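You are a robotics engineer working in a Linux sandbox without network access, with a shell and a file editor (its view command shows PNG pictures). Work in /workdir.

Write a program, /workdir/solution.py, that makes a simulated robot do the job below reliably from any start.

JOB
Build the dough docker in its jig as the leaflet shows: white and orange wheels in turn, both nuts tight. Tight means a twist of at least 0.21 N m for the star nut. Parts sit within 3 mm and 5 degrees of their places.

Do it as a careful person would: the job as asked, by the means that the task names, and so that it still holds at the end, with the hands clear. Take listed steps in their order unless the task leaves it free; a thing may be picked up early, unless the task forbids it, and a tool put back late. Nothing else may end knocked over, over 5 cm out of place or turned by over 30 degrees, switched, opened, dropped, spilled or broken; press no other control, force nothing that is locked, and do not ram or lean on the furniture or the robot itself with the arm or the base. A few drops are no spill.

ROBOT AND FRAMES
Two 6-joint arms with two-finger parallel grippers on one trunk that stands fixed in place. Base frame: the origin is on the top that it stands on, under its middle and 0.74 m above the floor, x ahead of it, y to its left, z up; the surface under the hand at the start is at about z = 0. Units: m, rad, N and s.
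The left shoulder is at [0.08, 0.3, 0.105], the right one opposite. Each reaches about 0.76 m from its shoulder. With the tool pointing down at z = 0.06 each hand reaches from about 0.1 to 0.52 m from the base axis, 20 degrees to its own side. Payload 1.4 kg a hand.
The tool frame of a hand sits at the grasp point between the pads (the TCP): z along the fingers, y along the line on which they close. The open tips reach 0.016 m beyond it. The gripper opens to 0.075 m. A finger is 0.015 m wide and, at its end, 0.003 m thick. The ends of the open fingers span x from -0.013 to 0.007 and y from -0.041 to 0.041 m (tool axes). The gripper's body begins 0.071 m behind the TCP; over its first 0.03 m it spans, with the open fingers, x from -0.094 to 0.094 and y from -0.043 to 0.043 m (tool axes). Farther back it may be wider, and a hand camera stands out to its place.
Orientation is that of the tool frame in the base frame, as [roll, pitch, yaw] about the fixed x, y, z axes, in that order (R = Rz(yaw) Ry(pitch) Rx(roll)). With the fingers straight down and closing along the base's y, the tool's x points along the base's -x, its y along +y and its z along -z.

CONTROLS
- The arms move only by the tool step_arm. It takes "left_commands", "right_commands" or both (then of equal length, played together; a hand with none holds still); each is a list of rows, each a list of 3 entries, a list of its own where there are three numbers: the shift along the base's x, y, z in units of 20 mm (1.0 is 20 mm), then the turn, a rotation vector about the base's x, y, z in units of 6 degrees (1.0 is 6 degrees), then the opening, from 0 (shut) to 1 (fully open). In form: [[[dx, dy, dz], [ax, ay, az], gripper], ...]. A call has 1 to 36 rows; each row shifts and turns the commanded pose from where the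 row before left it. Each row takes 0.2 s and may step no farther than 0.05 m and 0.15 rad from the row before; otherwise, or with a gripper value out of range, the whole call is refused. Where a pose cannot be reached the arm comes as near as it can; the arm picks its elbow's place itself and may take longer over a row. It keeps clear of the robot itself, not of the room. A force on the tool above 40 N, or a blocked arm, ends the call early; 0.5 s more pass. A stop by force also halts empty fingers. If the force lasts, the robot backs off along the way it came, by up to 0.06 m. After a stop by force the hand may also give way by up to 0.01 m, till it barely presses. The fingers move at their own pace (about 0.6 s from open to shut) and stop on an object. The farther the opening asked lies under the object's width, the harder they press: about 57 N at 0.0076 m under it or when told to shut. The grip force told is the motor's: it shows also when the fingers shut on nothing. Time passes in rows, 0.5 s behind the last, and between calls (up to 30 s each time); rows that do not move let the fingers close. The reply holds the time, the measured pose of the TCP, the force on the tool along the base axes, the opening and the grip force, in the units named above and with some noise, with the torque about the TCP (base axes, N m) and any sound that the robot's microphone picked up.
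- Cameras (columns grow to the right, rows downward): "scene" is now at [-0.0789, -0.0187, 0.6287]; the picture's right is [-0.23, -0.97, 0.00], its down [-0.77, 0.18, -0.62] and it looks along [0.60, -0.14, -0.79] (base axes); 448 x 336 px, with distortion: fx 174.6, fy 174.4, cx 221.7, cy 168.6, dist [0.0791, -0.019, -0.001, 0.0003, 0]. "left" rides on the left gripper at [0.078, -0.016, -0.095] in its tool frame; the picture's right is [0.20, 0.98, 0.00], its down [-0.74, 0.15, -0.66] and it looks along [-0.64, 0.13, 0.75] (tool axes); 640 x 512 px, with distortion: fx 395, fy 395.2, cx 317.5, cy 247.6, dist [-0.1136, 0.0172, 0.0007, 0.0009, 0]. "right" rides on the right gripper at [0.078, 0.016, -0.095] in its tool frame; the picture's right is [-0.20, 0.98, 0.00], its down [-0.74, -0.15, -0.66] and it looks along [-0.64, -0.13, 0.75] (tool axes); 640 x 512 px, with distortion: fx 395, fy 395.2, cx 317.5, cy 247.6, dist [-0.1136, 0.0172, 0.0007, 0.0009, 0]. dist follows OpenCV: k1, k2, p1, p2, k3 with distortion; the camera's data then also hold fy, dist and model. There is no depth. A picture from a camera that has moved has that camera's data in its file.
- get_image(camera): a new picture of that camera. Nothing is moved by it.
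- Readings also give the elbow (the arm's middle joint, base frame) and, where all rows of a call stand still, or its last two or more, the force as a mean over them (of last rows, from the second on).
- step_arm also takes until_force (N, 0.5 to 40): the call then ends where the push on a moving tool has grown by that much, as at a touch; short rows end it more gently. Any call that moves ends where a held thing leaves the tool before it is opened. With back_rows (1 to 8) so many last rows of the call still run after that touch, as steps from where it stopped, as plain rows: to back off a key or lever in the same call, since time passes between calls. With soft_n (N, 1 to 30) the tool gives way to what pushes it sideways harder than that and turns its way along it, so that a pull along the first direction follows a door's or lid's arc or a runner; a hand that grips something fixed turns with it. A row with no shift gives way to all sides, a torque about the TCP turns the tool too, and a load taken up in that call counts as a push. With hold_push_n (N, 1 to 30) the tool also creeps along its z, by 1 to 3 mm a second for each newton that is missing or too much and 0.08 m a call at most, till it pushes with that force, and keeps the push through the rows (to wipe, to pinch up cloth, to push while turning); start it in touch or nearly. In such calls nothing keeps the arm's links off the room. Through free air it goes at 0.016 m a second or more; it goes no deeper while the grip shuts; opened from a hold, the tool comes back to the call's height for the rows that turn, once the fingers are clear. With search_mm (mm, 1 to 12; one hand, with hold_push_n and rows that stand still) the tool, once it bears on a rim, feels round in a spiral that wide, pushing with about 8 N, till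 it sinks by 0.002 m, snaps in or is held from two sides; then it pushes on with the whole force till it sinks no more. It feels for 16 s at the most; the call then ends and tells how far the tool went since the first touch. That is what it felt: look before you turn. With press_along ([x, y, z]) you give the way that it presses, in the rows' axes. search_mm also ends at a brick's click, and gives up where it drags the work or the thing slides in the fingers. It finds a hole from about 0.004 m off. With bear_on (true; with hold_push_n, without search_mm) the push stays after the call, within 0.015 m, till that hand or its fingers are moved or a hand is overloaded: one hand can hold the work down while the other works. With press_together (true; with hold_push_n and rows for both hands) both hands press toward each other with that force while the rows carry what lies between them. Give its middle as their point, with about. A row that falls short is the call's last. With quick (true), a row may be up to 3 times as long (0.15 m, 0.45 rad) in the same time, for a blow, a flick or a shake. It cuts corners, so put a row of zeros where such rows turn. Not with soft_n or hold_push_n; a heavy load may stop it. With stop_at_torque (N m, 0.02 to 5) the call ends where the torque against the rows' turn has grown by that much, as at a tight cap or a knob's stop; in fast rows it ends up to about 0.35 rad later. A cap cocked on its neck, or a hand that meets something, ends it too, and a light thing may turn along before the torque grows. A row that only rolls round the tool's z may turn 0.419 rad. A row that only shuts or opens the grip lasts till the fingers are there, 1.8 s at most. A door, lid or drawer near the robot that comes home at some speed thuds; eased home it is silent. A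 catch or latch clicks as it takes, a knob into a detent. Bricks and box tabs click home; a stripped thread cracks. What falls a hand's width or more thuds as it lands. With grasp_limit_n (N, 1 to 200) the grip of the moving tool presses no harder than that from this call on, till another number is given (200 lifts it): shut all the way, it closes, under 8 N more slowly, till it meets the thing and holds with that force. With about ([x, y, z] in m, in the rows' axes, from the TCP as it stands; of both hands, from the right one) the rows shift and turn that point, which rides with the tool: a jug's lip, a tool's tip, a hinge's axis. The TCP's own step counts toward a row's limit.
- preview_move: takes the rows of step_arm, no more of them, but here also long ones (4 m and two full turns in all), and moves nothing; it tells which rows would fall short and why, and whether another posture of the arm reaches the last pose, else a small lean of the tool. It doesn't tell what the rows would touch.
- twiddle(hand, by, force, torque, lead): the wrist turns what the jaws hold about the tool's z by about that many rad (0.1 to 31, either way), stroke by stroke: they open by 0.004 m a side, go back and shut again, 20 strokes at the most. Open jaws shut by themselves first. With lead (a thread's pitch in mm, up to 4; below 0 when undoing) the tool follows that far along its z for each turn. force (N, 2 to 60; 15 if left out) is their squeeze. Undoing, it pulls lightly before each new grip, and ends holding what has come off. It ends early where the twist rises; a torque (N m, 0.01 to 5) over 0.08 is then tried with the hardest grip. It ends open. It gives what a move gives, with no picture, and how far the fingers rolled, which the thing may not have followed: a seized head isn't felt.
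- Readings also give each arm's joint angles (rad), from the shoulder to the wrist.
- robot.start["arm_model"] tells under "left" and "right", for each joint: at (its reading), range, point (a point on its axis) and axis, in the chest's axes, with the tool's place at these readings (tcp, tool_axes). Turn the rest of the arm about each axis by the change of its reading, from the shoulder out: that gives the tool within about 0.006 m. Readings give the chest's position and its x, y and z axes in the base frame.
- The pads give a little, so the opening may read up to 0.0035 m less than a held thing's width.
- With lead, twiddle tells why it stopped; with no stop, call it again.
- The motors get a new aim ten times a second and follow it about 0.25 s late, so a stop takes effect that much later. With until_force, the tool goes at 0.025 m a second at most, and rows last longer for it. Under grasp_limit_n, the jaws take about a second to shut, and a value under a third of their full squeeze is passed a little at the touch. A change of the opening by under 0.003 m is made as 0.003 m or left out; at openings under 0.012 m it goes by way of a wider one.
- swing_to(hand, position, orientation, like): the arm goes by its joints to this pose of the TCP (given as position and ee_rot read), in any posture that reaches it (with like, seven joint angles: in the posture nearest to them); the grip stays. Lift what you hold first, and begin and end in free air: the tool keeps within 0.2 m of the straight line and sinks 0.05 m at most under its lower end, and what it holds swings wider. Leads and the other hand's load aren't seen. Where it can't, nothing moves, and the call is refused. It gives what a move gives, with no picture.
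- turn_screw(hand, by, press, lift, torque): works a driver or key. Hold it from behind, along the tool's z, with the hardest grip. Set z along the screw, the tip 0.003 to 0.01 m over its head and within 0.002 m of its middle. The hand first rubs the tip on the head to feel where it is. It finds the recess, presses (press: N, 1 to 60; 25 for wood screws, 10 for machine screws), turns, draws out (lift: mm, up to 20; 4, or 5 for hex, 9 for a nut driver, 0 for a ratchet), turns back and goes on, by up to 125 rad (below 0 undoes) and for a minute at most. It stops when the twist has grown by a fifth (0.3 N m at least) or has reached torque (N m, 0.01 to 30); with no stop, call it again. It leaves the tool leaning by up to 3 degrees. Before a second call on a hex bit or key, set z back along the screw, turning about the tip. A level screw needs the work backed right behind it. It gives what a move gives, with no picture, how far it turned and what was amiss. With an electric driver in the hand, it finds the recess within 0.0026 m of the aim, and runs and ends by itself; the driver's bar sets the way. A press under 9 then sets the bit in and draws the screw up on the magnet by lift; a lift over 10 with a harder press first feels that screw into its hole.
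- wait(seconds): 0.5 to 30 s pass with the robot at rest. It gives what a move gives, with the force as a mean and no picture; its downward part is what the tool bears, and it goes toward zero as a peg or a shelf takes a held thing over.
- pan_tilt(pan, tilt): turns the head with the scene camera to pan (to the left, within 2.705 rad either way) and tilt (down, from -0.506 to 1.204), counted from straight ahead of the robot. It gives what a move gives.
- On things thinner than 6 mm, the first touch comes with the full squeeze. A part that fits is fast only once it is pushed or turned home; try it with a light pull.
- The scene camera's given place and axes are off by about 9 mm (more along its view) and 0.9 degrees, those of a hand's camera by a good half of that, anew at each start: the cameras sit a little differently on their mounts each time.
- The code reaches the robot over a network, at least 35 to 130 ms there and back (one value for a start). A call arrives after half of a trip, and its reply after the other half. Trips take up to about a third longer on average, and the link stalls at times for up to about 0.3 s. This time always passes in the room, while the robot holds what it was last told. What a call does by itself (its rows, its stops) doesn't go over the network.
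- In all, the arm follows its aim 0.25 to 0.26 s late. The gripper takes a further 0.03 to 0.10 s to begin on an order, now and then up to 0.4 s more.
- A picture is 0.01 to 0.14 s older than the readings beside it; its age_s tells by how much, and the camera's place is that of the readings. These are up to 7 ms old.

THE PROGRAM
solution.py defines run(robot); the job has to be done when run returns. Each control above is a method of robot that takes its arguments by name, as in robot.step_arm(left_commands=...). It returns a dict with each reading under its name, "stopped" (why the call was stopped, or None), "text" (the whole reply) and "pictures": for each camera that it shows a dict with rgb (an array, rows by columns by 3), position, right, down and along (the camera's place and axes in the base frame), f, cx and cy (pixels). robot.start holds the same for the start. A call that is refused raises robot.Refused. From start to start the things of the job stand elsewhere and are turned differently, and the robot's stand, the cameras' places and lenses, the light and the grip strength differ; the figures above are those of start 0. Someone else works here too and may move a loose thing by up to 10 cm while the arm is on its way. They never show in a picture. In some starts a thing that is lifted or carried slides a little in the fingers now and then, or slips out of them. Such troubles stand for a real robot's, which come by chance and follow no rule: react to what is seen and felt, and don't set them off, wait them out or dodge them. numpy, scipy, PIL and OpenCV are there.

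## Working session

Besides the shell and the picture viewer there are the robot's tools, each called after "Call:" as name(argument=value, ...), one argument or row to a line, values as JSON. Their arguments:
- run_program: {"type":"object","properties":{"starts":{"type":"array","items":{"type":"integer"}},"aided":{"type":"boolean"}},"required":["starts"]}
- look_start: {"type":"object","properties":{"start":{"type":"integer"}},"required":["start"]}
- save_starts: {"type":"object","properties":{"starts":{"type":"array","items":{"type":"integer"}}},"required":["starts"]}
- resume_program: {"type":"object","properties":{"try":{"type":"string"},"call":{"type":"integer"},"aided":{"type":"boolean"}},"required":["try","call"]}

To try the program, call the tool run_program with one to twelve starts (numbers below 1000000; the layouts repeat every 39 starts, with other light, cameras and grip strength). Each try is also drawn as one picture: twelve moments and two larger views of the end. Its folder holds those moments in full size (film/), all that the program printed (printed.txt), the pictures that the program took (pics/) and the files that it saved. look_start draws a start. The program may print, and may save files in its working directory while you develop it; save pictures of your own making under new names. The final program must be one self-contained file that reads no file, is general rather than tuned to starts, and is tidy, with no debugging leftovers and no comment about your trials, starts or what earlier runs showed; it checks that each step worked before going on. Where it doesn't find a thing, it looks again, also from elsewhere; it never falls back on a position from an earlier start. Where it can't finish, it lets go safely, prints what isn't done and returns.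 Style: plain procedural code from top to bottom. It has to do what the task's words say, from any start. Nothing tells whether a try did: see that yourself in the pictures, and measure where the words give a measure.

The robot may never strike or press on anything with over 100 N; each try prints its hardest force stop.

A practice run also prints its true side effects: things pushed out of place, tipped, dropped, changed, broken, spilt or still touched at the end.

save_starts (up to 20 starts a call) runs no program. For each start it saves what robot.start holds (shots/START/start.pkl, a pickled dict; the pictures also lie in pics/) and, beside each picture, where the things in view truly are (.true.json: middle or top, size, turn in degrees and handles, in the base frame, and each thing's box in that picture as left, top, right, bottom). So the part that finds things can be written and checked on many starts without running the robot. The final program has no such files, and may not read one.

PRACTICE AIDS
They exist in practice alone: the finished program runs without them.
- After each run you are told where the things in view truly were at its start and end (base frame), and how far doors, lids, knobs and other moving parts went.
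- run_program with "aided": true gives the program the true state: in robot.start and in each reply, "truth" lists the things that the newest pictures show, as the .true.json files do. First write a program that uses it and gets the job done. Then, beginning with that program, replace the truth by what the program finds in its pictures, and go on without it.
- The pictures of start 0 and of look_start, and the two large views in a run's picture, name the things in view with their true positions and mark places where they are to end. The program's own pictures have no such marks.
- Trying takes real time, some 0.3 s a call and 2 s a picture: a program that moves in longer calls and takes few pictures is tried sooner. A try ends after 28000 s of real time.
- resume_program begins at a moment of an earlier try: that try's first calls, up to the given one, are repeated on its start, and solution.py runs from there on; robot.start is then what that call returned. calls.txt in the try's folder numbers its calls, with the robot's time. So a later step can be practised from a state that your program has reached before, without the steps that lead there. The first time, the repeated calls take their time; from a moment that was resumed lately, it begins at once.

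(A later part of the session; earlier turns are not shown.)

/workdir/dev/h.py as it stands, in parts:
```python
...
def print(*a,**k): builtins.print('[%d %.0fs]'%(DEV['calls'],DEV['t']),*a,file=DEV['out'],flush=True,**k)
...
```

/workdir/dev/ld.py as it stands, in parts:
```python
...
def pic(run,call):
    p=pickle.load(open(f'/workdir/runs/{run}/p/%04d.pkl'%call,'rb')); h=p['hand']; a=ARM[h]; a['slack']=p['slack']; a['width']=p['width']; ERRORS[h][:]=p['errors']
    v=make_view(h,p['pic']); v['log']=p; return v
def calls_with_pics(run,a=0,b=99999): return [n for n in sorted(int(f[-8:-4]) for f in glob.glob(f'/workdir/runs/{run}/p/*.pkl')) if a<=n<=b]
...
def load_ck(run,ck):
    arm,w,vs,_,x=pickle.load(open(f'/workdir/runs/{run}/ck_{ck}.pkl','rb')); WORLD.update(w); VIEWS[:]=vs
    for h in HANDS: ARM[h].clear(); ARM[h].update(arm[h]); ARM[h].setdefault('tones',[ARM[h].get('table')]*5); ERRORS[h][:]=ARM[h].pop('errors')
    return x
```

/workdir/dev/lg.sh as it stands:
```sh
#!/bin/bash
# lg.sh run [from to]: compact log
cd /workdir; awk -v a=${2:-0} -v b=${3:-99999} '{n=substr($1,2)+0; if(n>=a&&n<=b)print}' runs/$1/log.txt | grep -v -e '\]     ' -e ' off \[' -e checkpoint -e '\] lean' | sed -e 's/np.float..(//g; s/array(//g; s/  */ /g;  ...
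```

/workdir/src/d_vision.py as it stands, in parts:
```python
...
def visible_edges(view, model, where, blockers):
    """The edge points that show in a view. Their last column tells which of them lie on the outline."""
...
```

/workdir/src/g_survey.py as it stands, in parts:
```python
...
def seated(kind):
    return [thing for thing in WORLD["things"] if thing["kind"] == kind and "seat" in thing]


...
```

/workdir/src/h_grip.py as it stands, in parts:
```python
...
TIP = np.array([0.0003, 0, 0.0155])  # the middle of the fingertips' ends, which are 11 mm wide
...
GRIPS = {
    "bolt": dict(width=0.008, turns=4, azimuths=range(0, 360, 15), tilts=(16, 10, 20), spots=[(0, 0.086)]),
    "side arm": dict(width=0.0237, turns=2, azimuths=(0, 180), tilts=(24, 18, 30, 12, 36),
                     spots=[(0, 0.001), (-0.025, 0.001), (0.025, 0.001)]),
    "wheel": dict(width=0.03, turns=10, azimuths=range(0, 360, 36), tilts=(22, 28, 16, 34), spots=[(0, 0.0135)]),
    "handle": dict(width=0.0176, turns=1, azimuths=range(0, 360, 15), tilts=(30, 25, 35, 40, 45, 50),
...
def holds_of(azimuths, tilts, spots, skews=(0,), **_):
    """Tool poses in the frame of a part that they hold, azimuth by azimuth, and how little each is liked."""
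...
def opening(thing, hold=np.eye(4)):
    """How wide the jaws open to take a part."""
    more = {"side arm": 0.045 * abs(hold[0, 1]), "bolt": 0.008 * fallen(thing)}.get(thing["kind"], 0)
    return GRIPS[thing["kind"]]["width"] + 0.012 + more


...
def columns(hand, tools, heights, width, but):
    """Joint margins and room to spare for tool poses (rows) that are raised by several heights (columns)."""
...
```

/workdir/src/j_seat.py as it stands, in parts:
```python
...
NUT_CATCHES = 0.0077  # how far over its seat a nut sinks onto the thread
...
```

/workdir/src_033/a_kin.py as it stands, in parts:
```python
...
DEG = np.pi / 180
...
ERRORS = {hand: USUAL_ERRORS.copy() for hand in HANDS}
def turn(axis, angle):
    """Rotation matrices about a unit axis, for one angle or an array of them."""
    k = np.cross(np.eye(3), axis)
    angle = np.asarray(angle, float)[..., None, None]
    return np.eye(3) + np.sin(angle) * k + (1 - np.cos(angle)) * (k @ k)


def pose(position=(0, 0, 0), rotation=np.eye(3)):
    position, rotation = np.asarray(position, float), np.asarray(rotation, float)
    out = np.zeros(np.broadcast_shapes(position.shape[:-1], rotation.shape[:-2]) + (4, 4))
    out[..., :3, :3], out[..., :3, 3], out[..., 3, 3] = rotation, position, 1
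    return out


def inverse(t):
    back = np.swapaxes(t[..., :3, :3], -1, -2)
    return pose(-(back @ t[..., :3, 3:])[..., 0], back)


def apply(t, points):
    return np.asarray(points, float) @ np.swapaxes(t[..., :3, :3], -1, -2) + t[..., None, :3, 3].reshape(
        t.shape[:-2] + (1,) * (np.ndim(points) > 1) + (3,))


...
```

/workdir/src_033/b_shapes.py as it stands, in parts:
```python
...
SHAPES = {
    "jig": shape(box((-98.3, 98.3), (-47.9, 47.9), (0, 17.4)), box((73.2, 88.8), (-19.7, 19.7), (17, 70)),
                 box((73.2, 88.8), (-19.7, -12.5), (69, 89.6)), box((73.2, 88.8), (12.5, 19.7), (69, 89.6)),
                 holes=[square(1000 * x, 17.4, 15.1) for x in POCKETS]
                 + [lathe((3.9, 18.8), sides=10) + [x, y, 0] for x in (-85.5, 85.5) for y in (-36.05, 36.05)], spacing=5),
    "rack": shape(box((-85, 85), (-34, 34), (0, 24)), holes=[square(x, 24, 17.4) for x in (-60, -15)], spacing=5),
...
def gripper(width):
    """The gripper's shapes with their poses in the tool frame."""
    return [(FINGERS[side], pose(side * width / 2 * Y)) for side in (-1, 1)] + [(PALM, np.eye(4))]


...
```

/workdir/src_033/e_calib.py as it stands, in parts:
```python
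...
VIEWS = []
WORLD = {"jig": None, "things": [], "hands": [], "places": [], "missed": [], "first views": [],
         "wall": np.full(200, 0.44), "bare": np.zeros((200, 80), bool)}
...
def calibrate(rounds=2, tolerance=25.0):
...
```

```bash
cd /workdir && dev/lg.sh 034_start128 150 420 | head -110
```

```text
[155] jig [359.4 34.98] 0.09 [2. 3. 3. 23. 587. 4. 4. 2. 11. 4. 1. 3. 6. 5. 8. 2. 2. 5. 3. 2. 449. 2. 2. 4. 2. 3. 7. 1. 3. 2. 4.]
[155] STEP bolt None 0 cost 1.0 right (14.0), 16.0))
[159] located bolt (0.75, [0.02, 0.04, 0.4 , -0.5 , 0.34, 0.]))
[166] at grip [-0.81 0.28 -1.2 -0.04 -0.06 -0.16]
[169] ring -1.1
[169] in hand 0.90 0.90 [0.04 1.4 0.86 0.48 0.24 0.94]
[171] corner [0.82 -0.51 -0.24] [0.49 0.25 -9. 0.18] [33. 33. -1000. 33.]
[173] ring -0.0
[173] in hand 0.89 0.89 [-0.28 1.34 1.21 0.45 -0.04 -1.4]
[173] pocket 0.85 [-0.12 0.01 0.58 0. 0. 0.]
[176] over [2.16 2.36 11.2] [-0.71 -0.71 0.]
[177] touch [0.72 1.52 7.83] [2.9 4.5 0.7 -0.1 -0.01 0.02]
[178] pushed 0.8 [-0.18 0.44 7.56] [3.8 4.3 3.5 0.04 -0.02 -0.02]
[179] pushed 1.4 [-1.59 -1.78 5.07] [3.6 4. 1.7 0.12 -0.04 0.06]
[180] pushed 1.7 [-3.72 -2.09 1.] [-1.5 -0.9 -2.2 0.13 -0.19 -0.03]
[181] bolt in [-1.64 -0.27 -0.55 0.05 0.28 0.01] [-3.6 -3.3 -1.3 0.01 -0.04 -0.04]
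[190] tip 2 0.00 2 [1.1 -0.59 0.35]
[190] STEP bolt None 0 cost 0.7 right (44.0), 16.0))
[194] located bolt (0.8, [0.01, 0.01, 0.11, -0.41, 0.82, 0.]))
[198] at grip [-0.2 0.62 0.06 -0.04 -0.11 -0.01]
[201] ring -0.6
[201] in hand 0.79 0.79 [0.19 0.36 0.61 -0.09 -0.23 0.88]
[203] corner [0.96 -0.01 -0.29] [0.6 0.44 0.07 0.35] [31.14 -0.89 8.81 27.25]
[205] ring -0.2
[205] in hand 0.82 0.82 [-0.07 0.23 0.86 -0.03 -0.3 0.33]
[205] pocket 0.77 [0.22 -0.5 0.35 0. 0. 0.]
[207] over [2.5 2.85 11.56] [-0.71 -0.71 0.]
[208] touch [1.27 1.17 7.76] [0.8 3.6 2.1 -0.09 0.06 -0.06]
[209] pushed 0.8 [-0.32 0.2 7.42] [1.6 3.7 3.2 -0.02 -0.07 0.]
[210] pushed 1.4 [-0.7 -0.78 6.68] [-0.2 -0.4 1.9 0.15 -0.15 0.03]
[211] pushed 1.7 [-4.46 -2.22 2.85] [-1.2 -1.4 -2. 0.17 -0.18 -0.06]
[212] bolt in [-2.6 -1.08 -0.23 -0.19 0.32 0.21] [-3.1 -2.5 -1.7 0.04 -0.03 -0.04]
[221] tip 2 0.00 2 [0.75 -0.32 0.34]
[221] tip 2 0.00 2 [0.91 -0.46 0.09]
[221] STEP side arm blue 0 cost 5.8 left (-0.0), 36.0))
[229] located side arm (0.86, [2.27, -0.24, -0.58, -0.03, -0.15, -0.33]))
[236] at grip [1.76 -0.37 -2.49 0.32 0.65 -0.17]
[239] wide 0.31 0.86 [-0.12 -0.14 -6.9 0.16 13.96 1.28]
[239] in hand 0.86 0.86 [-0.12 -0.14 -6.9 0.16 13.96 1.28]
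[241] in hand 0.79 0.79 [0.02 -0.01 0.12 -0.05 -0.14 0.06]
[245] in hand 0.82 0.82 [0.03 0. 0.28 -0.04 -0.31 0.]
[245] tips (0, 0) [1, 1] [-0.06 0.42 -0.01 -0.57 -0.04 -2.97]
[249] over [-0. 0.42 2.92] [0. 0. 0.] true 0.5 -0.1 z 8.6 lean 0
[251] pecked [0.3 -1.24 -1.36] [0.3 -0.2 3.7 0.01 0.01 -0.04]
[254] in hand 0.81 0.81 [0.04 -0.01 0.3 -0.02 -0.36 0.05]
[254] tips (0, 0) [1, 1] [1.21 0.29 0.31 3. 0.48 1.05]
[260] over [-0.07 0.08 3.9] [0. 0. 0.] true 1.5 0.9 z 9.0 lean 0
[262] pecked [1.01 -1.08 -0.06] [0.4 0.2 3.3 0.03 -0.03 0.01]
[265] in hand 0.80 0.80 [0.03 0. 0.3 -0.03 -0.32 0.01]
[265] tips (0, 0) [1, 1] [-0.4 -0.3 -0.1 0.98 0.02 0.32]
[274] over [-0.12 0.22 2.7] [2. -0.04 0.] true 2.5 -0.2 z 8.6 lean 0
[276] pecked [0.18 -2.25 -0.43] [-0.7 0.8 3.5 -0.02 0.02 -0.02]
[279] in hand 0.80 0.80 [0.03 -0. 0.29 -0.02 -0.34 0.03]
[281] in hand 0.79 0.79 [0.03 -0. 0.27 -0. -0.33 0.03]
[281] tips (-0.0, 0.02) [1, 1] [0.05 0.34 0.02 1.78 0.8 0.61]
[284] over [-0.06 0.33 3.03] [-2. 0.05 0.] true -0.6 1.0 z 8.7 lean 0
[286] pecked [-0.57 -0.85 -1.59] [-0.9 1. 4. 0.08 0.02 0.]
[289] in hand 0.80 0.80 [0.03 0.01 0.31 0. -0.34 -0.03]
[289] tips (0, 0) [1, 1] [2.37 -0.13 0.58 0.16 -0.46 0.04]
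[294] over [-0.02 0.13 3.3] [0.04 2. 0.] true 3.4 2.0 z 8.9 lean 0
[296] pecked [0.46 -2.19 0.85] [0. -0.1 3.4 0.01 0.02 -0.05]
[300] in hand 0.81 0.81 [0.04 -0.01 0.29 -0.01 -0.33 0.09]
[302] in hand 0.81 0.81 [0.03 -0. 0.27 0.01 -0.3 0.02]
[302] tips (-0.0, 0.02) [1, 1] [1.7 2.29 0.53 0.59 0.3 0.21]
[305] over [-0.35 0.35 3.76] [-0.04 -2. 0.] true 0.5 -0.9 z 8.4 lean 0
[307] pecked [0.58 -2.17 -0.51] [-0.1 0.4 5.1 0. 0.01 0.]
[310] in hand 0.80 0.80 [0.04 -0.01 0.28 -0.02 -0.31 0.07]
[310] tips (0, 0) [1, 1] [0.79 0.16 0.2 -0.98 -0.25 -0.34]
[315] over [0.08 -0.67 3.13] [4. -0.07 0.] true 6.5 0.1 z 9.1 lean 0
[317] pecked [1.29 -1.79 2.01] [-0.9 0. 4. 0.02 0.02 0.01]
[321] in hand 0.81 0.81 [0.04 -0.01 0.3 -0.01 -0.36 0.08]
[321] tips (0, 0) [1, 1] [0.56 -0.47 0.12 -0.38 -0.39 -0.14]
[325] over [0.17 -0.44 2.47] [-4. 0.09 0.] true -7.6 -1.0 z 9.1 lean 0
[327] pecked [-1.25 1.13 -6.42] [0.8 -0.2 4.1 0. -0.01 -0.01]
[337] over [0.97 1.49 4.72] [0. 0. 0.] true 5.8 1.3 z 8.7 lean 0
[339] pecked [-1.1 -0.24 -2.75] [0.5 0.8 2.9 -0.04 -0.08 -0.02]
[343] in hand 0.82 0.82 [0.03 -0.01 0.28 -0.05 -0.32 0.04]
[343] tips (0, 0) [1, 1] [-0.95 -3.95 -0.32 2.25 -0.56 0.71]
[348] over [-0.06 -0.36 2.97] [-4. 0.11 0.] true -12.5 -3.4 z 8.4 lean 9
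[350] pecked [-3.07 2.72 -8.22] [0.7 0.2 0.5 -0.03 -0.05 0.03]
[360] over [-0.52 -0.11 2.86] [0. 0. 0.] true 0.8 -0.7 z 9.2 lean 0
[362] pecked [-1.31 -0.34 -3.48] [-0.3 0.2 4. 0.03 -0.02 0.]
[364] entered [0.32 0.46 -3.12] [-0.5 0.2 3.6 0. -0.05 0.]
[367] in hand 0.80 0.80 [0.03 0.01 0.32 -0.01 -0.34 -0.01]
[367] tips (0, 0) [1, 1] [-0.52 -3.55 -0.22 2.57 2.09 0.87]
[370] over [-0.21 -0.49 3.37] [-4. 0.09 0.] true -12.5 -3.4 z 8.6 lean 9
[372] pecked [-3.58 2.93 -9.27] [-0.3 0.3 1.3 -0.05 -0.01 0.02]
[381] over [1.2 1.36 5.14] [2. -0.05 0.] true 7.8 3.5 z 9.8 lean 0
[383] pecked [0.79 -0.3 0.29] [-0.4 0. 4.4 0.02 -0.04 0.04]
[387] in hand 0.81 0.81 [0.03 0. 0.29 -0.03 -0.31 -0.01]
[389] in hand 0.80 0.80 [0.04 -0.01 0.31 -0.03 -0.34 0.08]
[391] in hand 0.81 0.81 [0.02 0. 0.22 0. -0.24 0.]
[391] tips (-0.0, -0.02) [1, 1] [3.94 -1.8 0.89 4.09 1.03 1.36]
[396] over [0.5 0.22 3.35] [-4. 0.09 0.] true -8.4 -5.2 z 8.7 lean 9
[398] pecked [-2.06 3.72 -10.12] [-0.4 1.4 0.5 0.03 -0.04 0.04]
[406] over [0.47 0.12 2.92] [-2. 0.04 0.] true -0.2 1.1 z 8.5 lean 0
[408] pecked [-1.05 1.17 -3.94] [-1.2 -1.1 4.4 0.04 -0.06 0.01]
[410] entered [-0.29 0.66 -3.18] [-0.1 -1.5 5.5 0.03 -0.04 -0.06]
[413] in hand 0.81 0.81 [0.03 -0. 0.27 -0.01 -0.3 0.03]
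[413] tips (0, 0) [1, 1] [-0.9 -3.42 -0.3 1.14 -1.73 0.28]
[417] over [-0.11 -0.16 3.08] [-4. 0.11 0.] true -12.4 -4.3 z 9.2 lean 9
[419] pecked [-2.33 3.35 -6.38] [-0.2 0.8 1.2 -0.03 -0.03 -0.01]
```

```bash
cd /workdir && cat src/e_calib.py; grep -a -E ' off \[|\] jig' runs/034_start128/log.txt | cut -c1-420; for r in 117 120 135 136 138 141 151 119 122 125 142; do grep -a -E '\] jig' runs/034_start$r/log.txt | cut -c1-200; done; python3 dev/mont.py m.jpg 2 0.9 0 runs/034_start128/v_0229.jpg runs/034_start128/v_0239.jpg runs/034_start128/v_0241.jpg runs/034_start128/v_0245.jpg
```

```text
# ---------------------------------------------------------------- calibrating arms and cameras
# Every sighting of the jig or of a part that lies on the table tells something about the
# arms' errors. All of them are solved together with the jig's place by least squares.

VIEWS = []
WORLD = {"jig": None, "things": [], "hands": [], "places": [], "missed": [], "first views": [],
         "wall": np.full(200, 0.44), "bare": np.zeros((200, 80), bool)}
VIEW_SPREAD = np.array([0.09, 0.02, 0.02, 0.04, 0.04, 0.04]) * DEG  # of the joints, from one view to the next


def add_sighting(view, fit):
    """Keeps a fit as a measurement in the camera's frame. Of a part, only its height and lean are known."""
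    covariance = np.linalg.inv(fit["information"] + np.eye(6))
    ray = np.r_[apply(inverse(fit["pose"]), view["camera"][:3, 3]), 0, 0, 0]
    doubt = np.array([0.3, 0.3, 0.25, 1.5, 1.5, 0.7] if fit["kind"] == "jig" else [1e3, 1e3, 0.25, 15, 15, 1e3]) / 1000
    doubt = np.diag(doubt ** 2) + np.outer(ray, ray) * 0.002 ** 2 * (fit["kind"] != "jig")
    view["sightings"].append({"of jig": fit["kind"] == "jig", "seen": inverse(view["camera"]) @ fit["pose"],
                              "offset": covariance @ fit["pull"],
                              "whiten": np.linalg.cholesky(np.linalg.inv(covariance + doubt)).T})
    if not any(view is other for other in VIEWS):
        VIEWS.append(view)


def levelled(where, height=0.0):
    return pose([*where[:2, 3], height], turn(Z, np.arctan2(where[1, 0], where[0, 0])))


def effect(where, axes, pivots):
    """How turning about these axes moves a thing, as columns of six numbers in its own axes."""
    return np.c_[np.cross(axes, where[:3, 3] - pivots) @ where[:3, :3], axes @ where[:3, :3]].T


def effect_of_nudge(where, frame):
    return np.c_[np.r_[where[:3, :3].T @ frame[:3, :3], np.zeros((3, 3))], effect(where, frame[:3, :3].T, frame[:3, 3])]


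def weighed(slope, values):
    """Whitened values, less the part that the joints' scatter explains."""
    wobble = slope[:, :6] * VIEW_SPREAD
    return np.linalg.solve(np.eye(len(slope)) + wobble @ wobble.T, values)


def view_equations(view, tolerance):
    """Misfits of a view's sightings and their slopes: by its arm's 30 errors, then by the jig's x, y and yaw.

    A sighting counts for less as its squared misfit passes the tolerance.
    """
    hand, misfits, slopes = view["hand"], [], []
    place_view(view)
    _, places, axes = chain(hand, backward(hand, view["tool"]))
    for sighting in view["sightings"]:
        seen, whiten = view["camera"] @ sighting["seen"], sighting["whiten"]
        misfit = whiten @ (difference(seen, WORLD["jig"] if sighting["of jig"] else levelled(seen)) - sighting["offset"])
        slope = whiten @ np.hstack([effect(seen, axes, places) * cause for cause in error_causes(hand, view["motors"])]
                                   + [effect_of_nudge(seen, frame) for frame in (view["camera"], pose(BASE[hand]))]
                                   + [-np.eye(6)[:, [0, 1, 5]] * sighting["of jig"]])
        trust = 1 / np.sqrt(1 + misfit @ weighed(slope, misfit) / tolerance)
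        sighting["surprise"] = misfit @ weighed(slope, misfit)  # DEV
        misfits.append(trust * misfit)
        slopes.append(trust * slope)
    return np.concatenate(misfits), np.vstack(slopes)


def calibrate(rounds=2, tolerance=25.0):
    for _ in range(rounds):
        stiffness = np.r_[ERROR_SPREAD.ravel(), ERROR_SPREAD.ravel(), 1, 1, 1] ** -2.0
        normal = np.diag(stiffness)
        pull = stiffness * np.r_[np.ravel([USUAL_ERRORS - ERRORS[hand] for hand in HANDS]), 0, 0, 0]
        for view in filter(lambda view: view["sightings"], VIEWS):
            misfit, slope = view_equations(view, tolerance)
            columns = np.r_[np.arange(30) + 30 * HANDS.index(view["hand"]), 60:63]
            normal[np.ix_(columns, columns)] += slope.T @ weighed(slope, slope)
            pull[columns] += slope.T @ weighed(slope, misfit)
        step = np.linalg.solve(normal, pull)
        for i, hand in enumerate(HANDS):
            ERRORS[hand] += step[30 * i:30 * i + 30].reshape(5, 6)
        if WORLD["jig"] is not None:
            WORLD["jig"] = nudged(WORLD["jig"], np.r_[step[60:62], 0, 0, 0, step[62]])
    WORLD["normal"] = normal  # DEV
    for view in VIEWS:
        place_view(view)
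[155 402s] left off [0.01 0.82 0.08 2.88 0.75 0.62] [0.4  0.14 0.19 0.11 0.03 0.39] flex [-0.   -0.04 -0.07 -0.3  -0.24 -0.2 ] bl [-0.01 -0.07 -0.   -0.1  -0.22 -0.05] mount [-5.11 -1.54  0.11] [0.89 0.42 0.6 ] [-0.07 -0.14  0.06] foot [ 2.41  1.99 -2.09] [-0.27 -1.45]
[155 402s] right off [0.21 0.68 0.55 1.38 0.93 2.65] [0.4  0.2  0.21 0.11 0.03 0.39] flex [ 0.   -0.04 -0.07 -0.32 -0.19 -0.21] bl [ 0.   -0.07 -0.   -0.12 -0.21 -0.06] mount [4.02 2.56 1.1 ] [0.85 0.49 0.67] [-0.3   0.22  0.22] foot [-1.13 -1.79 -0.78] [-0.03 -1.42]
[155 402s] jig [359.4   34.98] 0.09599044564243442 [  2.   3.   3.  23. 587.   4.   4.   2.  11.   4.   1.   3.   6.   5.   8.   2.   2.   5.   3.   2. 449.   2.   2.   4.   2.   3.   7.   1.   3.   2.   4.]
[156 422s] jig [374.08 -66.41] 0.30449493666144706 [   3.    3.    3.    4. 1277.   13.    4.    1.    4.    3.    2.    3.    1.    3.    3.    3.    5.    3.   44.    1.   12.    7.    3.    5.    1
[150 372s] jig [374.45  36.16] 0.6249832698495921 [  1.   1.   2.   1. 568.   3.   4.   3.   2.   5.   2.   0.   1.   1.   2.   3.   1.   5.   5.   1.   4.   5.   3.   1.   1.  12.   4.   1.   1.   2.
[150 376s] jig [366.07  32.17] 0.26380991843834195 [  2.   1.   2.   8. 539.   6.   7.   6.   3.   4.   1.   0.   3.   1.   3.   3.   5.   5.   2.   2.   2.   3.   4.   7.   3.   1.   4.   2.  11.   1
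[150 365s] jig [373.57  29.34] 0.22629485452941595 [  3.   2.   5.  11.   4.  11.   2.   3.   2.   5.   4.   4.   4.   6.   2.   5.   3.   7.   5.   4. 626.   7.   3.   3.   3.   4.   4.   8.   3.   2
[150 382s] jig [372.68  31.47] -0.032455249916025546 [ 1.  1.  3.  2.  6. 11.  1.  4.  4.  3.  4.  6.  1.  1.  2.  1.  3.  2.  5.  3.  2.  3.  1.  9.  3.  2.  3.  4.  3.  7.  3.]
[154 419s] jig [359.4  27.2] -0.036271899986545356 [  2.   2.   8.   7. 164.   5.   4.   5.   1.   3.   9.   1.   3.   3.   3.   5.   3.   4.   6.   4.   8.   2.   6.   2.   6.   7.   1.   1.   2.   5
[150 364s] jig [365.02  31.7 ] 0.4892166485462203 [  3.   2.   2.  10. 571.   3.   4.   8.   1.   0.   2.   6.   4.   7.   2.   2.   3.   1.   1.   1. 647.   7.   9.   2.   6.   3.   2.   1.   3.   1.
[80 196s] jig [366.32 436.85] 0.5721281069119692 [ 4.  3.  5. 13.  4.  8.  8.  3.  2.  6.  4.  5.  7.  2.  7. 11.]
[81 200s] jig [368.21 326.28] -0.39242694723828425 [ 4.  2.  3.  2.  4. 10.  3.  2.  5.  2.  3.  4.  7.  2.  7.  3.]
[80 204s] jig [367.47 332.12] 0.09983578174133743 [ 3.  4.  3.  1.  3.  2.  5.  2.  5.  3.  4.  2.  5.  1. 12.  2.  8.  2.]
[81 216s] jig [368.18 429.34] 0.1943539250308082 [4. 1. 2. 4. 5. 3. 4. 1. 2. 3. 2. 2. 1. 1. 2. 3.]
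```

View /workdir/m.jpg

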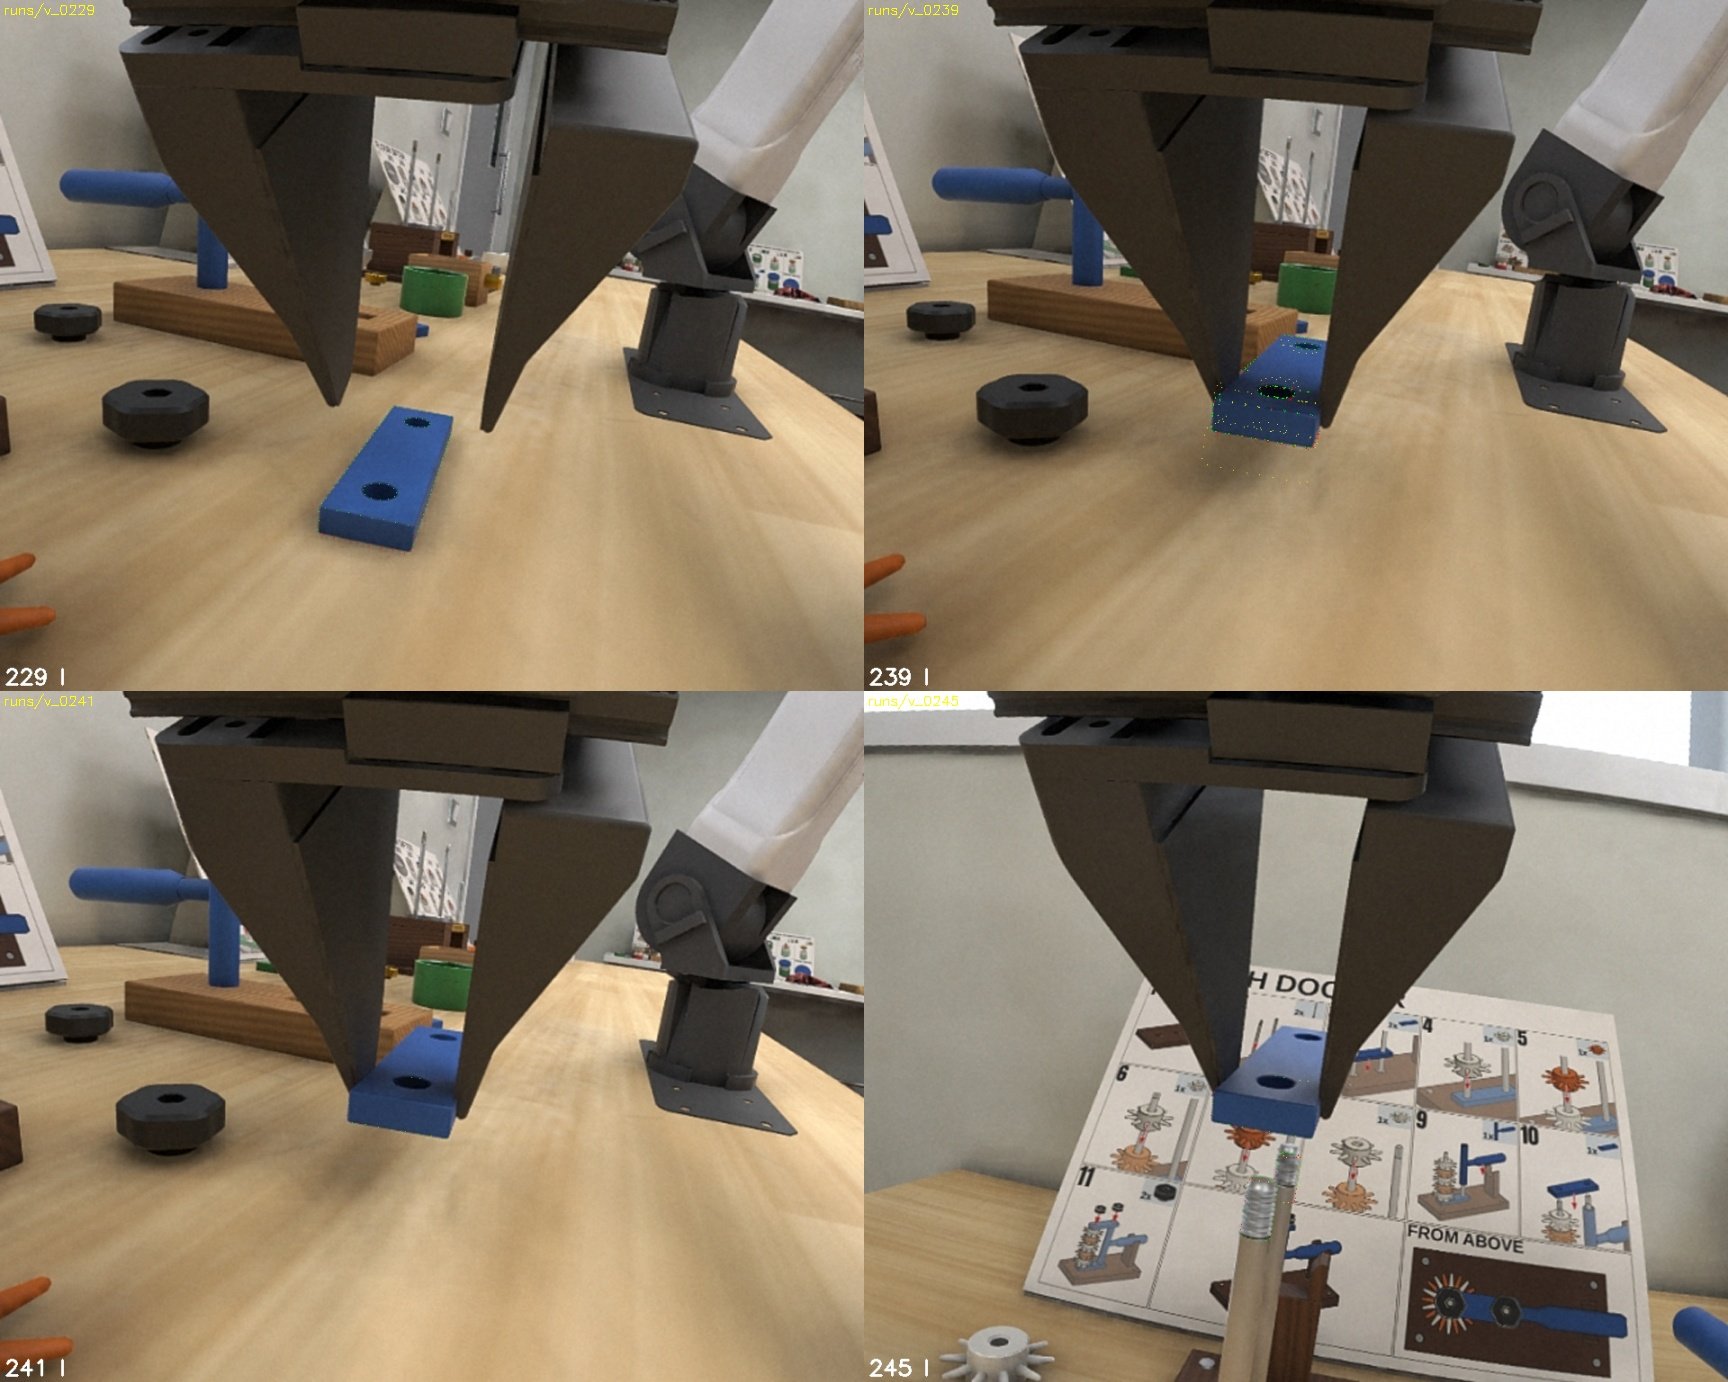

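```bash
cd /workdir && for r in 117 120 135 136 141 119; do echo $r; dev/lg.sh 034_start$r | awk '/STEP side arm/{f=1} /STEP wheel|STEP nut/{f=0} f' | grep -E 'STEP|over|pecked|wide' | cut -c1-110 | head -12; done
cat > dev/t97.py <<'E'
exec(open('/workdir/dev/ld.py').read())
for run in sys.argv[1:]:
    cks=sorted(int(f.split('_')[-1][:-4]) for f in glob.glob(f'runs/{run}/ck_*.pkl')); load_ck(run,cks[-1])
    for nut in seated('nut'):
        print(run,nut['seat'][:3,3]); azimuths=np.arange(36)*10*DEG
        for hand in WORLD['hands']:
            for hold in holds_of([0], (22, 18, 26, 30), GRIPS["nut"]["spots"])[0][[0,3]]:
                tools = pose(nut["seat"][:3, 3], turn(Z, azimuths)) @ hold
                margin, room = columns(hand, tools, np.array([[0, NUT_CATCHES, 0.035]]), opening(nut), [nut])
                ok=margin.min(1)>0.04
                print('  ',hand,' '.join('%d:%.2f/%.0f'%(a/DEG,m,r*1000) for a,m,r in zip(azimuths[ok],margin.min(1)[ok],room.min(1)[ok])))
E
python3 dev/t97.py 034_start138 034_start151 | cut -c1-330
```

```text
117
[225] STEP side arm blue 0 cost 6.3 right (179.0), 29.0))
[253] over [-0.18 -0.13 3.09] [0. 0. 0.] true 0.4 -0.2 z -0.7 lean 0
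[255] pecked [-0.68 1.36 -1.32] [-0.2 -0.9 5.3 0.01 0.02 -0.01]
[266] over [0.05 -0.06 2.49] [0. 0. 0.] true 0.5 -0.2 z -0.7 lean 0
[268] pecked [-3.7 -2.93 -6.32] [0.3 0.2 1.3 0. -0.08 -0.01]
[274] over [-0.45 0.5 3.27] [0. 0. 0.] true -1.2 1.1 z 0.2 lean 0
[276] pecked [-1.3 0.15 -2.95] [0. 0.2 3.5 0.01 -0.2 0.06]
[288] over [-0.13 -0.23 3.57] [0. 0. 0.] true 0.4 -1.1 z 0.4 lean 0
[290] pecked [-3.28 -3.44 -6.59] [0.2 0.4 1.1 0.01 -0.07 -0.01]
[298] over [0.3 -0.43 2.43] [0. 0. 0.] true 4.8 0.1 z -0.8 lean 0
[300] pecked [0.42 0.11 -0.31] [0. 0.7 4.7 -0.05 -0.16 0.]
[311] over [-0.37 -0.07 2.69] [0. 0. 0.] true 0.5 -0.2 z 0.3 lean 0
120
[218] STEP side arm blue 0 cost 12.3 left (179.0), 18.0))
[320] STEP side arm blue 1 cost 8.0 left (179.0), 24.0))
[342] over [-0.26 0.49 2.85] [0. 0. 0.] true 0.4 0.8 z -0.2 lean 0
[344] pecked [-2.36 1.83 -7.03] [-0.5 0.7 0.3 -0.03 -0.03 -0.04]
[348] over [0.14 0.25 3.02] [0. 0. 0.] true -0.2 0.4 z -0.2 lean 0
[350] pecked [-1.24 0.74 -4.7] [-0.8 0. -0.2 -0.01 -0.07 0.09]
[757] STEP side arm blue 0 cost 0.6 left (-0.0), 24.0))
[780] over [-0.44 -0.33 3.71] [0. 0. 0.] true -0.6 -0.2 z -0.1 lean 0
[782] pecked [-1.99 1.75 -6.76] [-0.8 -0.3 0.7 -0.01 -0.05 -0.02]
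[789] over [-0.4 0.27 3.37] [0. 0. 0.] true -1.2 0.2 z 0.7 lean 0
[791] pecked [-1.63 1.34 -4.72] [0.1 0.2 2.3 0. -0.08 0.]
135
[243] STEP side arm blue 0 cost 12.9 right (-0.0), 29.0))
[267] over [-0.07 -0.05 2.81] [0. 0. 0.] true -0.6 0.2 z 0.3 lean 0
[269] pecked [-2.95 -3.72 -7.51] [-0.5 -0.2 1.6 0.02 -0.06 -0.02]
[272] over [-0.12 -0.15 3.53] [0. 0. 0.] true -0.2 0.1 z 0.6 lean 0
[274] pecked [-3. -0.76 -4.22] [0.3 0.2 0.6 0.03 -0.08 -0.06]
[295] over [-0.19 0.43 2.86] [0. 0. 0.] true -0.5 1.0 z -0.6 lean 0
[297] pecked [-2.15 -1.82 -5.89] [-0.2 0.5 0.8 0.04 -0.11 -0.06]
[302] over [-0.15 -0.18 2.64] [0. 0. 0.] true 0.8 1.1 z -0.6 lean 0
[304] pecked [-2.35 -2.27 -6.02] [-0.3 -1.2 0.7 0.04 -0.08 -0.07]
[557] STEP side arm blue 0 cost 13.2 right (-0.0), 24.0))
[581] over [0.05 -0.09 4.02] [0. 0. 0.] true -0.6 0.9 z 0.7 lean 0
[583] pecked [-2.57 -1.66 -6.88] [0.7 0.6 1.2 0.04 -0.08 -0.03]
136
[221] STEP side arm blue 0 cost 11.6 left (-0.0), 29.0))
[247] over [0.36 -0.36 3.72] [0. 0. 0.] true 1.5 0.9 z 0.8 lean 0
[249] pecked [-2.26 1.6 -5.17] [-0.4 0.3 0.1 -0.03 -0.06 0.03]
[255] over [-0.55 0.24 3.55] [0. 0. 0.] true 1.8 1.0 z 0.5 lean 0
[257] pecked [1.19 -0.06 0.08] [-0.4 -0.3 5.1 0.01 -0.02 0.]
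[267] over [-0.09 -0.07 3.14] [0. 0. 0.] true 3.5 0.7 z 0.3 lean 1
[269] pecked [-4.05 1.84 -6.29] [-1. 0. -0.1 -0.03 -0.04 0.02]
[274] over [0.2 0.53 3.42] [0. 0. 0.] true 0.8 1.2 z 1.1 lean 0
[276] pecked [-2.8 1.73 -5.93] [0.6 -0.7 1.6 -0.01 -0.08 0.02]
[538] STEP side arm blue 0 cost 1.4 right (-0.0), 36.0))
[561] over [-0.3 0.31 3.23] [0. 0. 0.] true 0.4 -0.1 z 0.6 lean 0
[563] pecked [-3.52 -2.25 -6.29] [-0.1 0.7 1.8 0.03 -0.07 -0.04]
141
[217] STEP side arm blue 0 cost 14.2 right (-0.0), 29.0))
[240] over [-0.35 0.17 3.67] [0. 0. 0.] true 1.5 -1.0 z 1.2 lean 0
[242] pecked [-0.63 -2.28 -6.62] [-0.2 -0.8 0.3 0.03 -0.04 -0.07]
[246] over [0.58 0.1 3.33] [0. 0. 0.] true 1.8 -0.0 z 1.3 lean 0
[248] pecked [-1.79 -2.95 -6.21] [-0.2 0.4 0.9 -0.01 -0.06 -0.07]
[607] STEP side arm blue 0 cost 1.3 right (-0.0), 29.0))
[628] over [0.02 -0.13 2.65] [0. 0. 0.] true 0.4 -0.2 z 1.8 lean 0
[630] pecked [-1.9 -1.94 -6.42] [0.7 -1.1 1.1 0.02 -0.08 -0.02]
[637] over [0.14 -0.52 3.26] [0. 0. 0.] true -1.2 -2.1 z 1.1 lean 0
[639] pecked [-1.28 -0.76 -4.87] [-0.7 -0.7 0.2 0.04 -0.08 0.01]
119
[165] STEP side arm blue 0 cost 6.2 left (-0.0), 29.0))
[192] over [-0.34 -0.24 3.71] [0. 0. 0.] true -0.6 -0.3 z 0.4 lean 0
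[194] pecked [-4.52 -2.19 -6.5] [-0.7 0.8 0.9 -0.02 -0.03 -0.06]
[203] over [0.9 0.66 4.07] [0. 0. 0.] true 0.8 1.1 z 0.5 lean 0
[205] pecked [-3.08 -0.12 -7.27] [0. 0. 0.9 0. -0.07 0.02]
[495] STEP side arm blue 0 cost 1.7 left (-0.0), 18.0))
[520] over [-0.33 0.24 3.58] [0. 0. 0.] true -0.5 0.8 z -0.0 lean 0
[522] pecked [-4.05 -2.69 -8.13] [0.3 0. 0.4 0.02 -0.05 0.01]
[525] over [-0.28 -0.54 3.19] [0. 0. 0.] true -0.2 -0.9 z -0.1 lean 0
[527] pecked [-2.29 -0.06 -5.5] [0.8 -0.4 1.1 0.01 -0.05 0.01]
034_start138 [0.37 0.03 0.15]
   left 0:0.06/9 280:0.07/5 290:0.13/5 300:0.17/5 310:0.19/5 320:0.20/6 330:0.19/8 340:0.16/9 350:0.12/9
   left 0:0.25/9 10:0.14/8 270:0.15/4 280:0.26/5 290:0.34/5 300:0.39/4 310:0.43/5 320:0.44/6 330:0.42/8 340:0.39/9 350:0.33/9
   right 
   right 0:0.05/9 10:0.18/8 20:0.27/7 29:0.31/6 40:0.33/4 50:0.33/4 59:0.32/4 70:0.29/4 80:0.22/4 90:0.11/5
034_start151 [0.36 0.03 0.15]
   left 0:0.09/10 280:0.10/5 290:0.16/5 300:0.20/5 310:0.22/5 320:0.23/6 330:0.22/8 340:0.19/9 350:0.15/10
   left 0:0.27/10 10:0.17/10 260:0.07/5 270:0.19/5 280:0.29/5 290:0.37/5 300:0.43/5 310:0.46/5 320:0.47/6 330:0.45/8 340:0.42/9 350:0.36/10
   right 40:0.06/5 50:0.06/5 59:0.04/5
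   right 0:0.07/10 10:0.20/10 20:0.28/8 29:0.32/7 40:0.34/5 50:0.34/5 59:0.33/5 70:0.31/5 80:0.24/5 90:0.13/5
```

```bash
cd /workdir && cat > dev/t98.py <<'E'
exec(open('/workdir/dev/ld.py').read())
run=sys.argv[1]; name=sys.argv[2]
for c in calls_with_pics(run,int(sys.argv[3]),int(sys.argv[4])):
    v=pic(run,c); t=v['tool']; print(c,'tip',apply(t,TIP)*1000,'tilt %.0f'%(np.arcsin(np.linalg.norm(t[:2,2]))/DEG),'w %.1f'%(v['width']*1000),[(np.array(x['centre'])*1000,x['yaw'],x['tilt']) for x in v['log']['truth'] or [] if name in x['name'] and np.linalg.norm(x['centre']-apply(t,TIP))<.15])
E
python3 dev/t98.py 034_start128 "side arm" 225 262; python3 - <<'E'
import pickle
p=pickle.load(open('/workdir/runs/034_start128/p/0245.pkl','rb')); print([t for t in p['truth'] if t['name']=='side arm'])
E
```

```text
229 tip [152.43 -44.77  33.96] tilt 36 w 35.9 [(array([175., -73.,   4.]), 99.0, 0)]
239 tip [160.6  -49.07  28.44] tilt 36 w 23.0 [(array([178., -78.,  27.]), 99.0, 1)]
241 tip [160.43 -48.04  35.63] tilt 36 w 23.0 [(array([178., -77.,  35.]), 99.0, 0)]
245 tip [305.36  35.33 181.97] tilt 50 w 23.0 [(array([343.,  30., 187.]), 179.0, 15)]
249 tip [305.27  35.78 171.36] tilt 59 w 23.0 [(array([342.,  30., 180.]), 179.0, 24)]
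254 tip [306.22  36.48 181.74] tilt 50 w 23.0 [(array([343.,  31., 187.]), 179.0, 14)]
260 tip [306.14  35.9  171.77] tilt 59 w 23.0 [(array([343.,  31., 181.]), 179.0, 24)]
[{'name': 'side arm', 'centre': [0.343, 0.03, 0.187], 'size': [0.082, 0.024, 0.008], 'yaw': 179.0, 'tilt': 15, 'foot_top_z': [0.173, 0.202]}, {'name': 'side arm', 'centre': [0.278, -0.29, 0.004], 'size': [0.082, 0.024, 0.008], 'yaw': -20.0, 'tilt': 0, 'foot_top_z': [0.0, 0.008]}]
```

```bash
cd /workdir && python3 - <<'E'
import cv2,numpy as np
ims=[cv2.resize(cv2.imread('runs/034_start128/v_%04d.jpg'%c)[330:560,340:600],None,fx=3,fy=3,interpolation=cv2.INTER_NEAREST) for c in (241,245)]
cv2.imwrite('m.png',np.hstack(ims))
E
```

```text
(no output)
```

View /workdir/m.png

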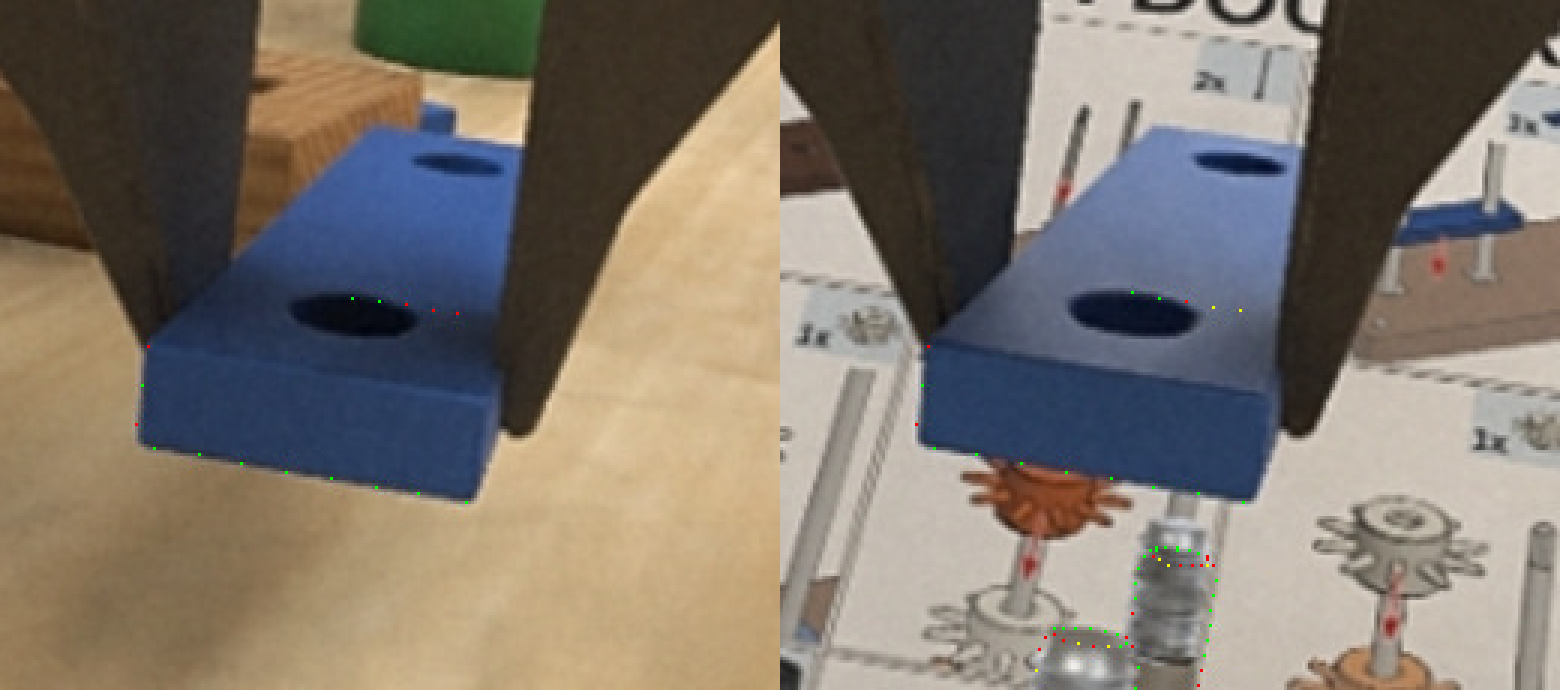

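```bash
cd /workdir && cat > dev/t99.py <<'E'
exec(open('/workdir/dev/ld.py').read())
run='034_start128'; load_ck(run,155); v=pic(run,245)
for kind in GRIPS:
    H,_=holds_of(**GRIPS[kind]); C=[]
    for h in H[::max(1,len(H)//60)]:
        ih=inverse(h); bl=[(m,v['tool']@p) for m,p in gripper(GRIPS[kind]['width']-.001)]
        C.append(len(visible_edges(v,SHAPES[kind],v['tool']@ih,bl)))
    print(kind,np.percentile(C,[0,10,50,90,100]))
for s in (128,141,117,135,151):
    run='034_start%d'%s; ck=min(int(f.split('_')[-1][:-4]) for f in glob.glob(f'runs/{run}/ck_*.pkl')); load_ck(run,ck); j=WORLD['jig'][:2,3]*1000; e=ERRORS['left'].copy()
    n=0
    for v in VIEWS:
        k=len(v['sightings']); v['sightings']=[x for x in v['sightings'] if x['surprise']<60]; n+=k-len(v['sightings'])
    calibrate(4); print(s,n,j,WORLD['jig'][:2,3]*1000,(ERRORS['left']-e)[0]/DEG,(ERRORS['left']-e)[3,:3]*1000)
E
python3 dev/t99.py
```

```text
bolt [117. 118. 121. 125. 126.]
side arm [56. 69. 81. 91. 91.]
wheel [125.  126.  128.  130.1 131. ]
handle [ 61.   78.1 123.5 152.  157. ]
nut [40. 40. 41. 42. 43.]
128 2 [359.4   34.98] [357.91  35.16] [ 0.01  0.   -0.04  0.05 -0.   -0.01] [ 0.1  -0.09  0.01]
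141 1 [359.4  27.2] [361.81  27.02] [-0.05 -0.03  0.08 -0.    0.02  0.  ] [0.06 0.19 0.42]
117 1 [374.08 -66.41] [374.11 -66.68] [-0.04  0.07 -0.   -0.05 -0.   -0.04] [ 0.12 -0.13  0.1 ]
135 1 [366.07  32.17] [365.06  31.92] [-0.03  0.01 -0.03  0.04 -0.   -0.01] [ 0.05 -0.07  0.04]
151 2 [365.02  31.7 ] [363.92  31.74] [-0.01  0.01 -0.04  0.04 -0.   -0.01] [ 0.08 -0.06 -0.02]
```

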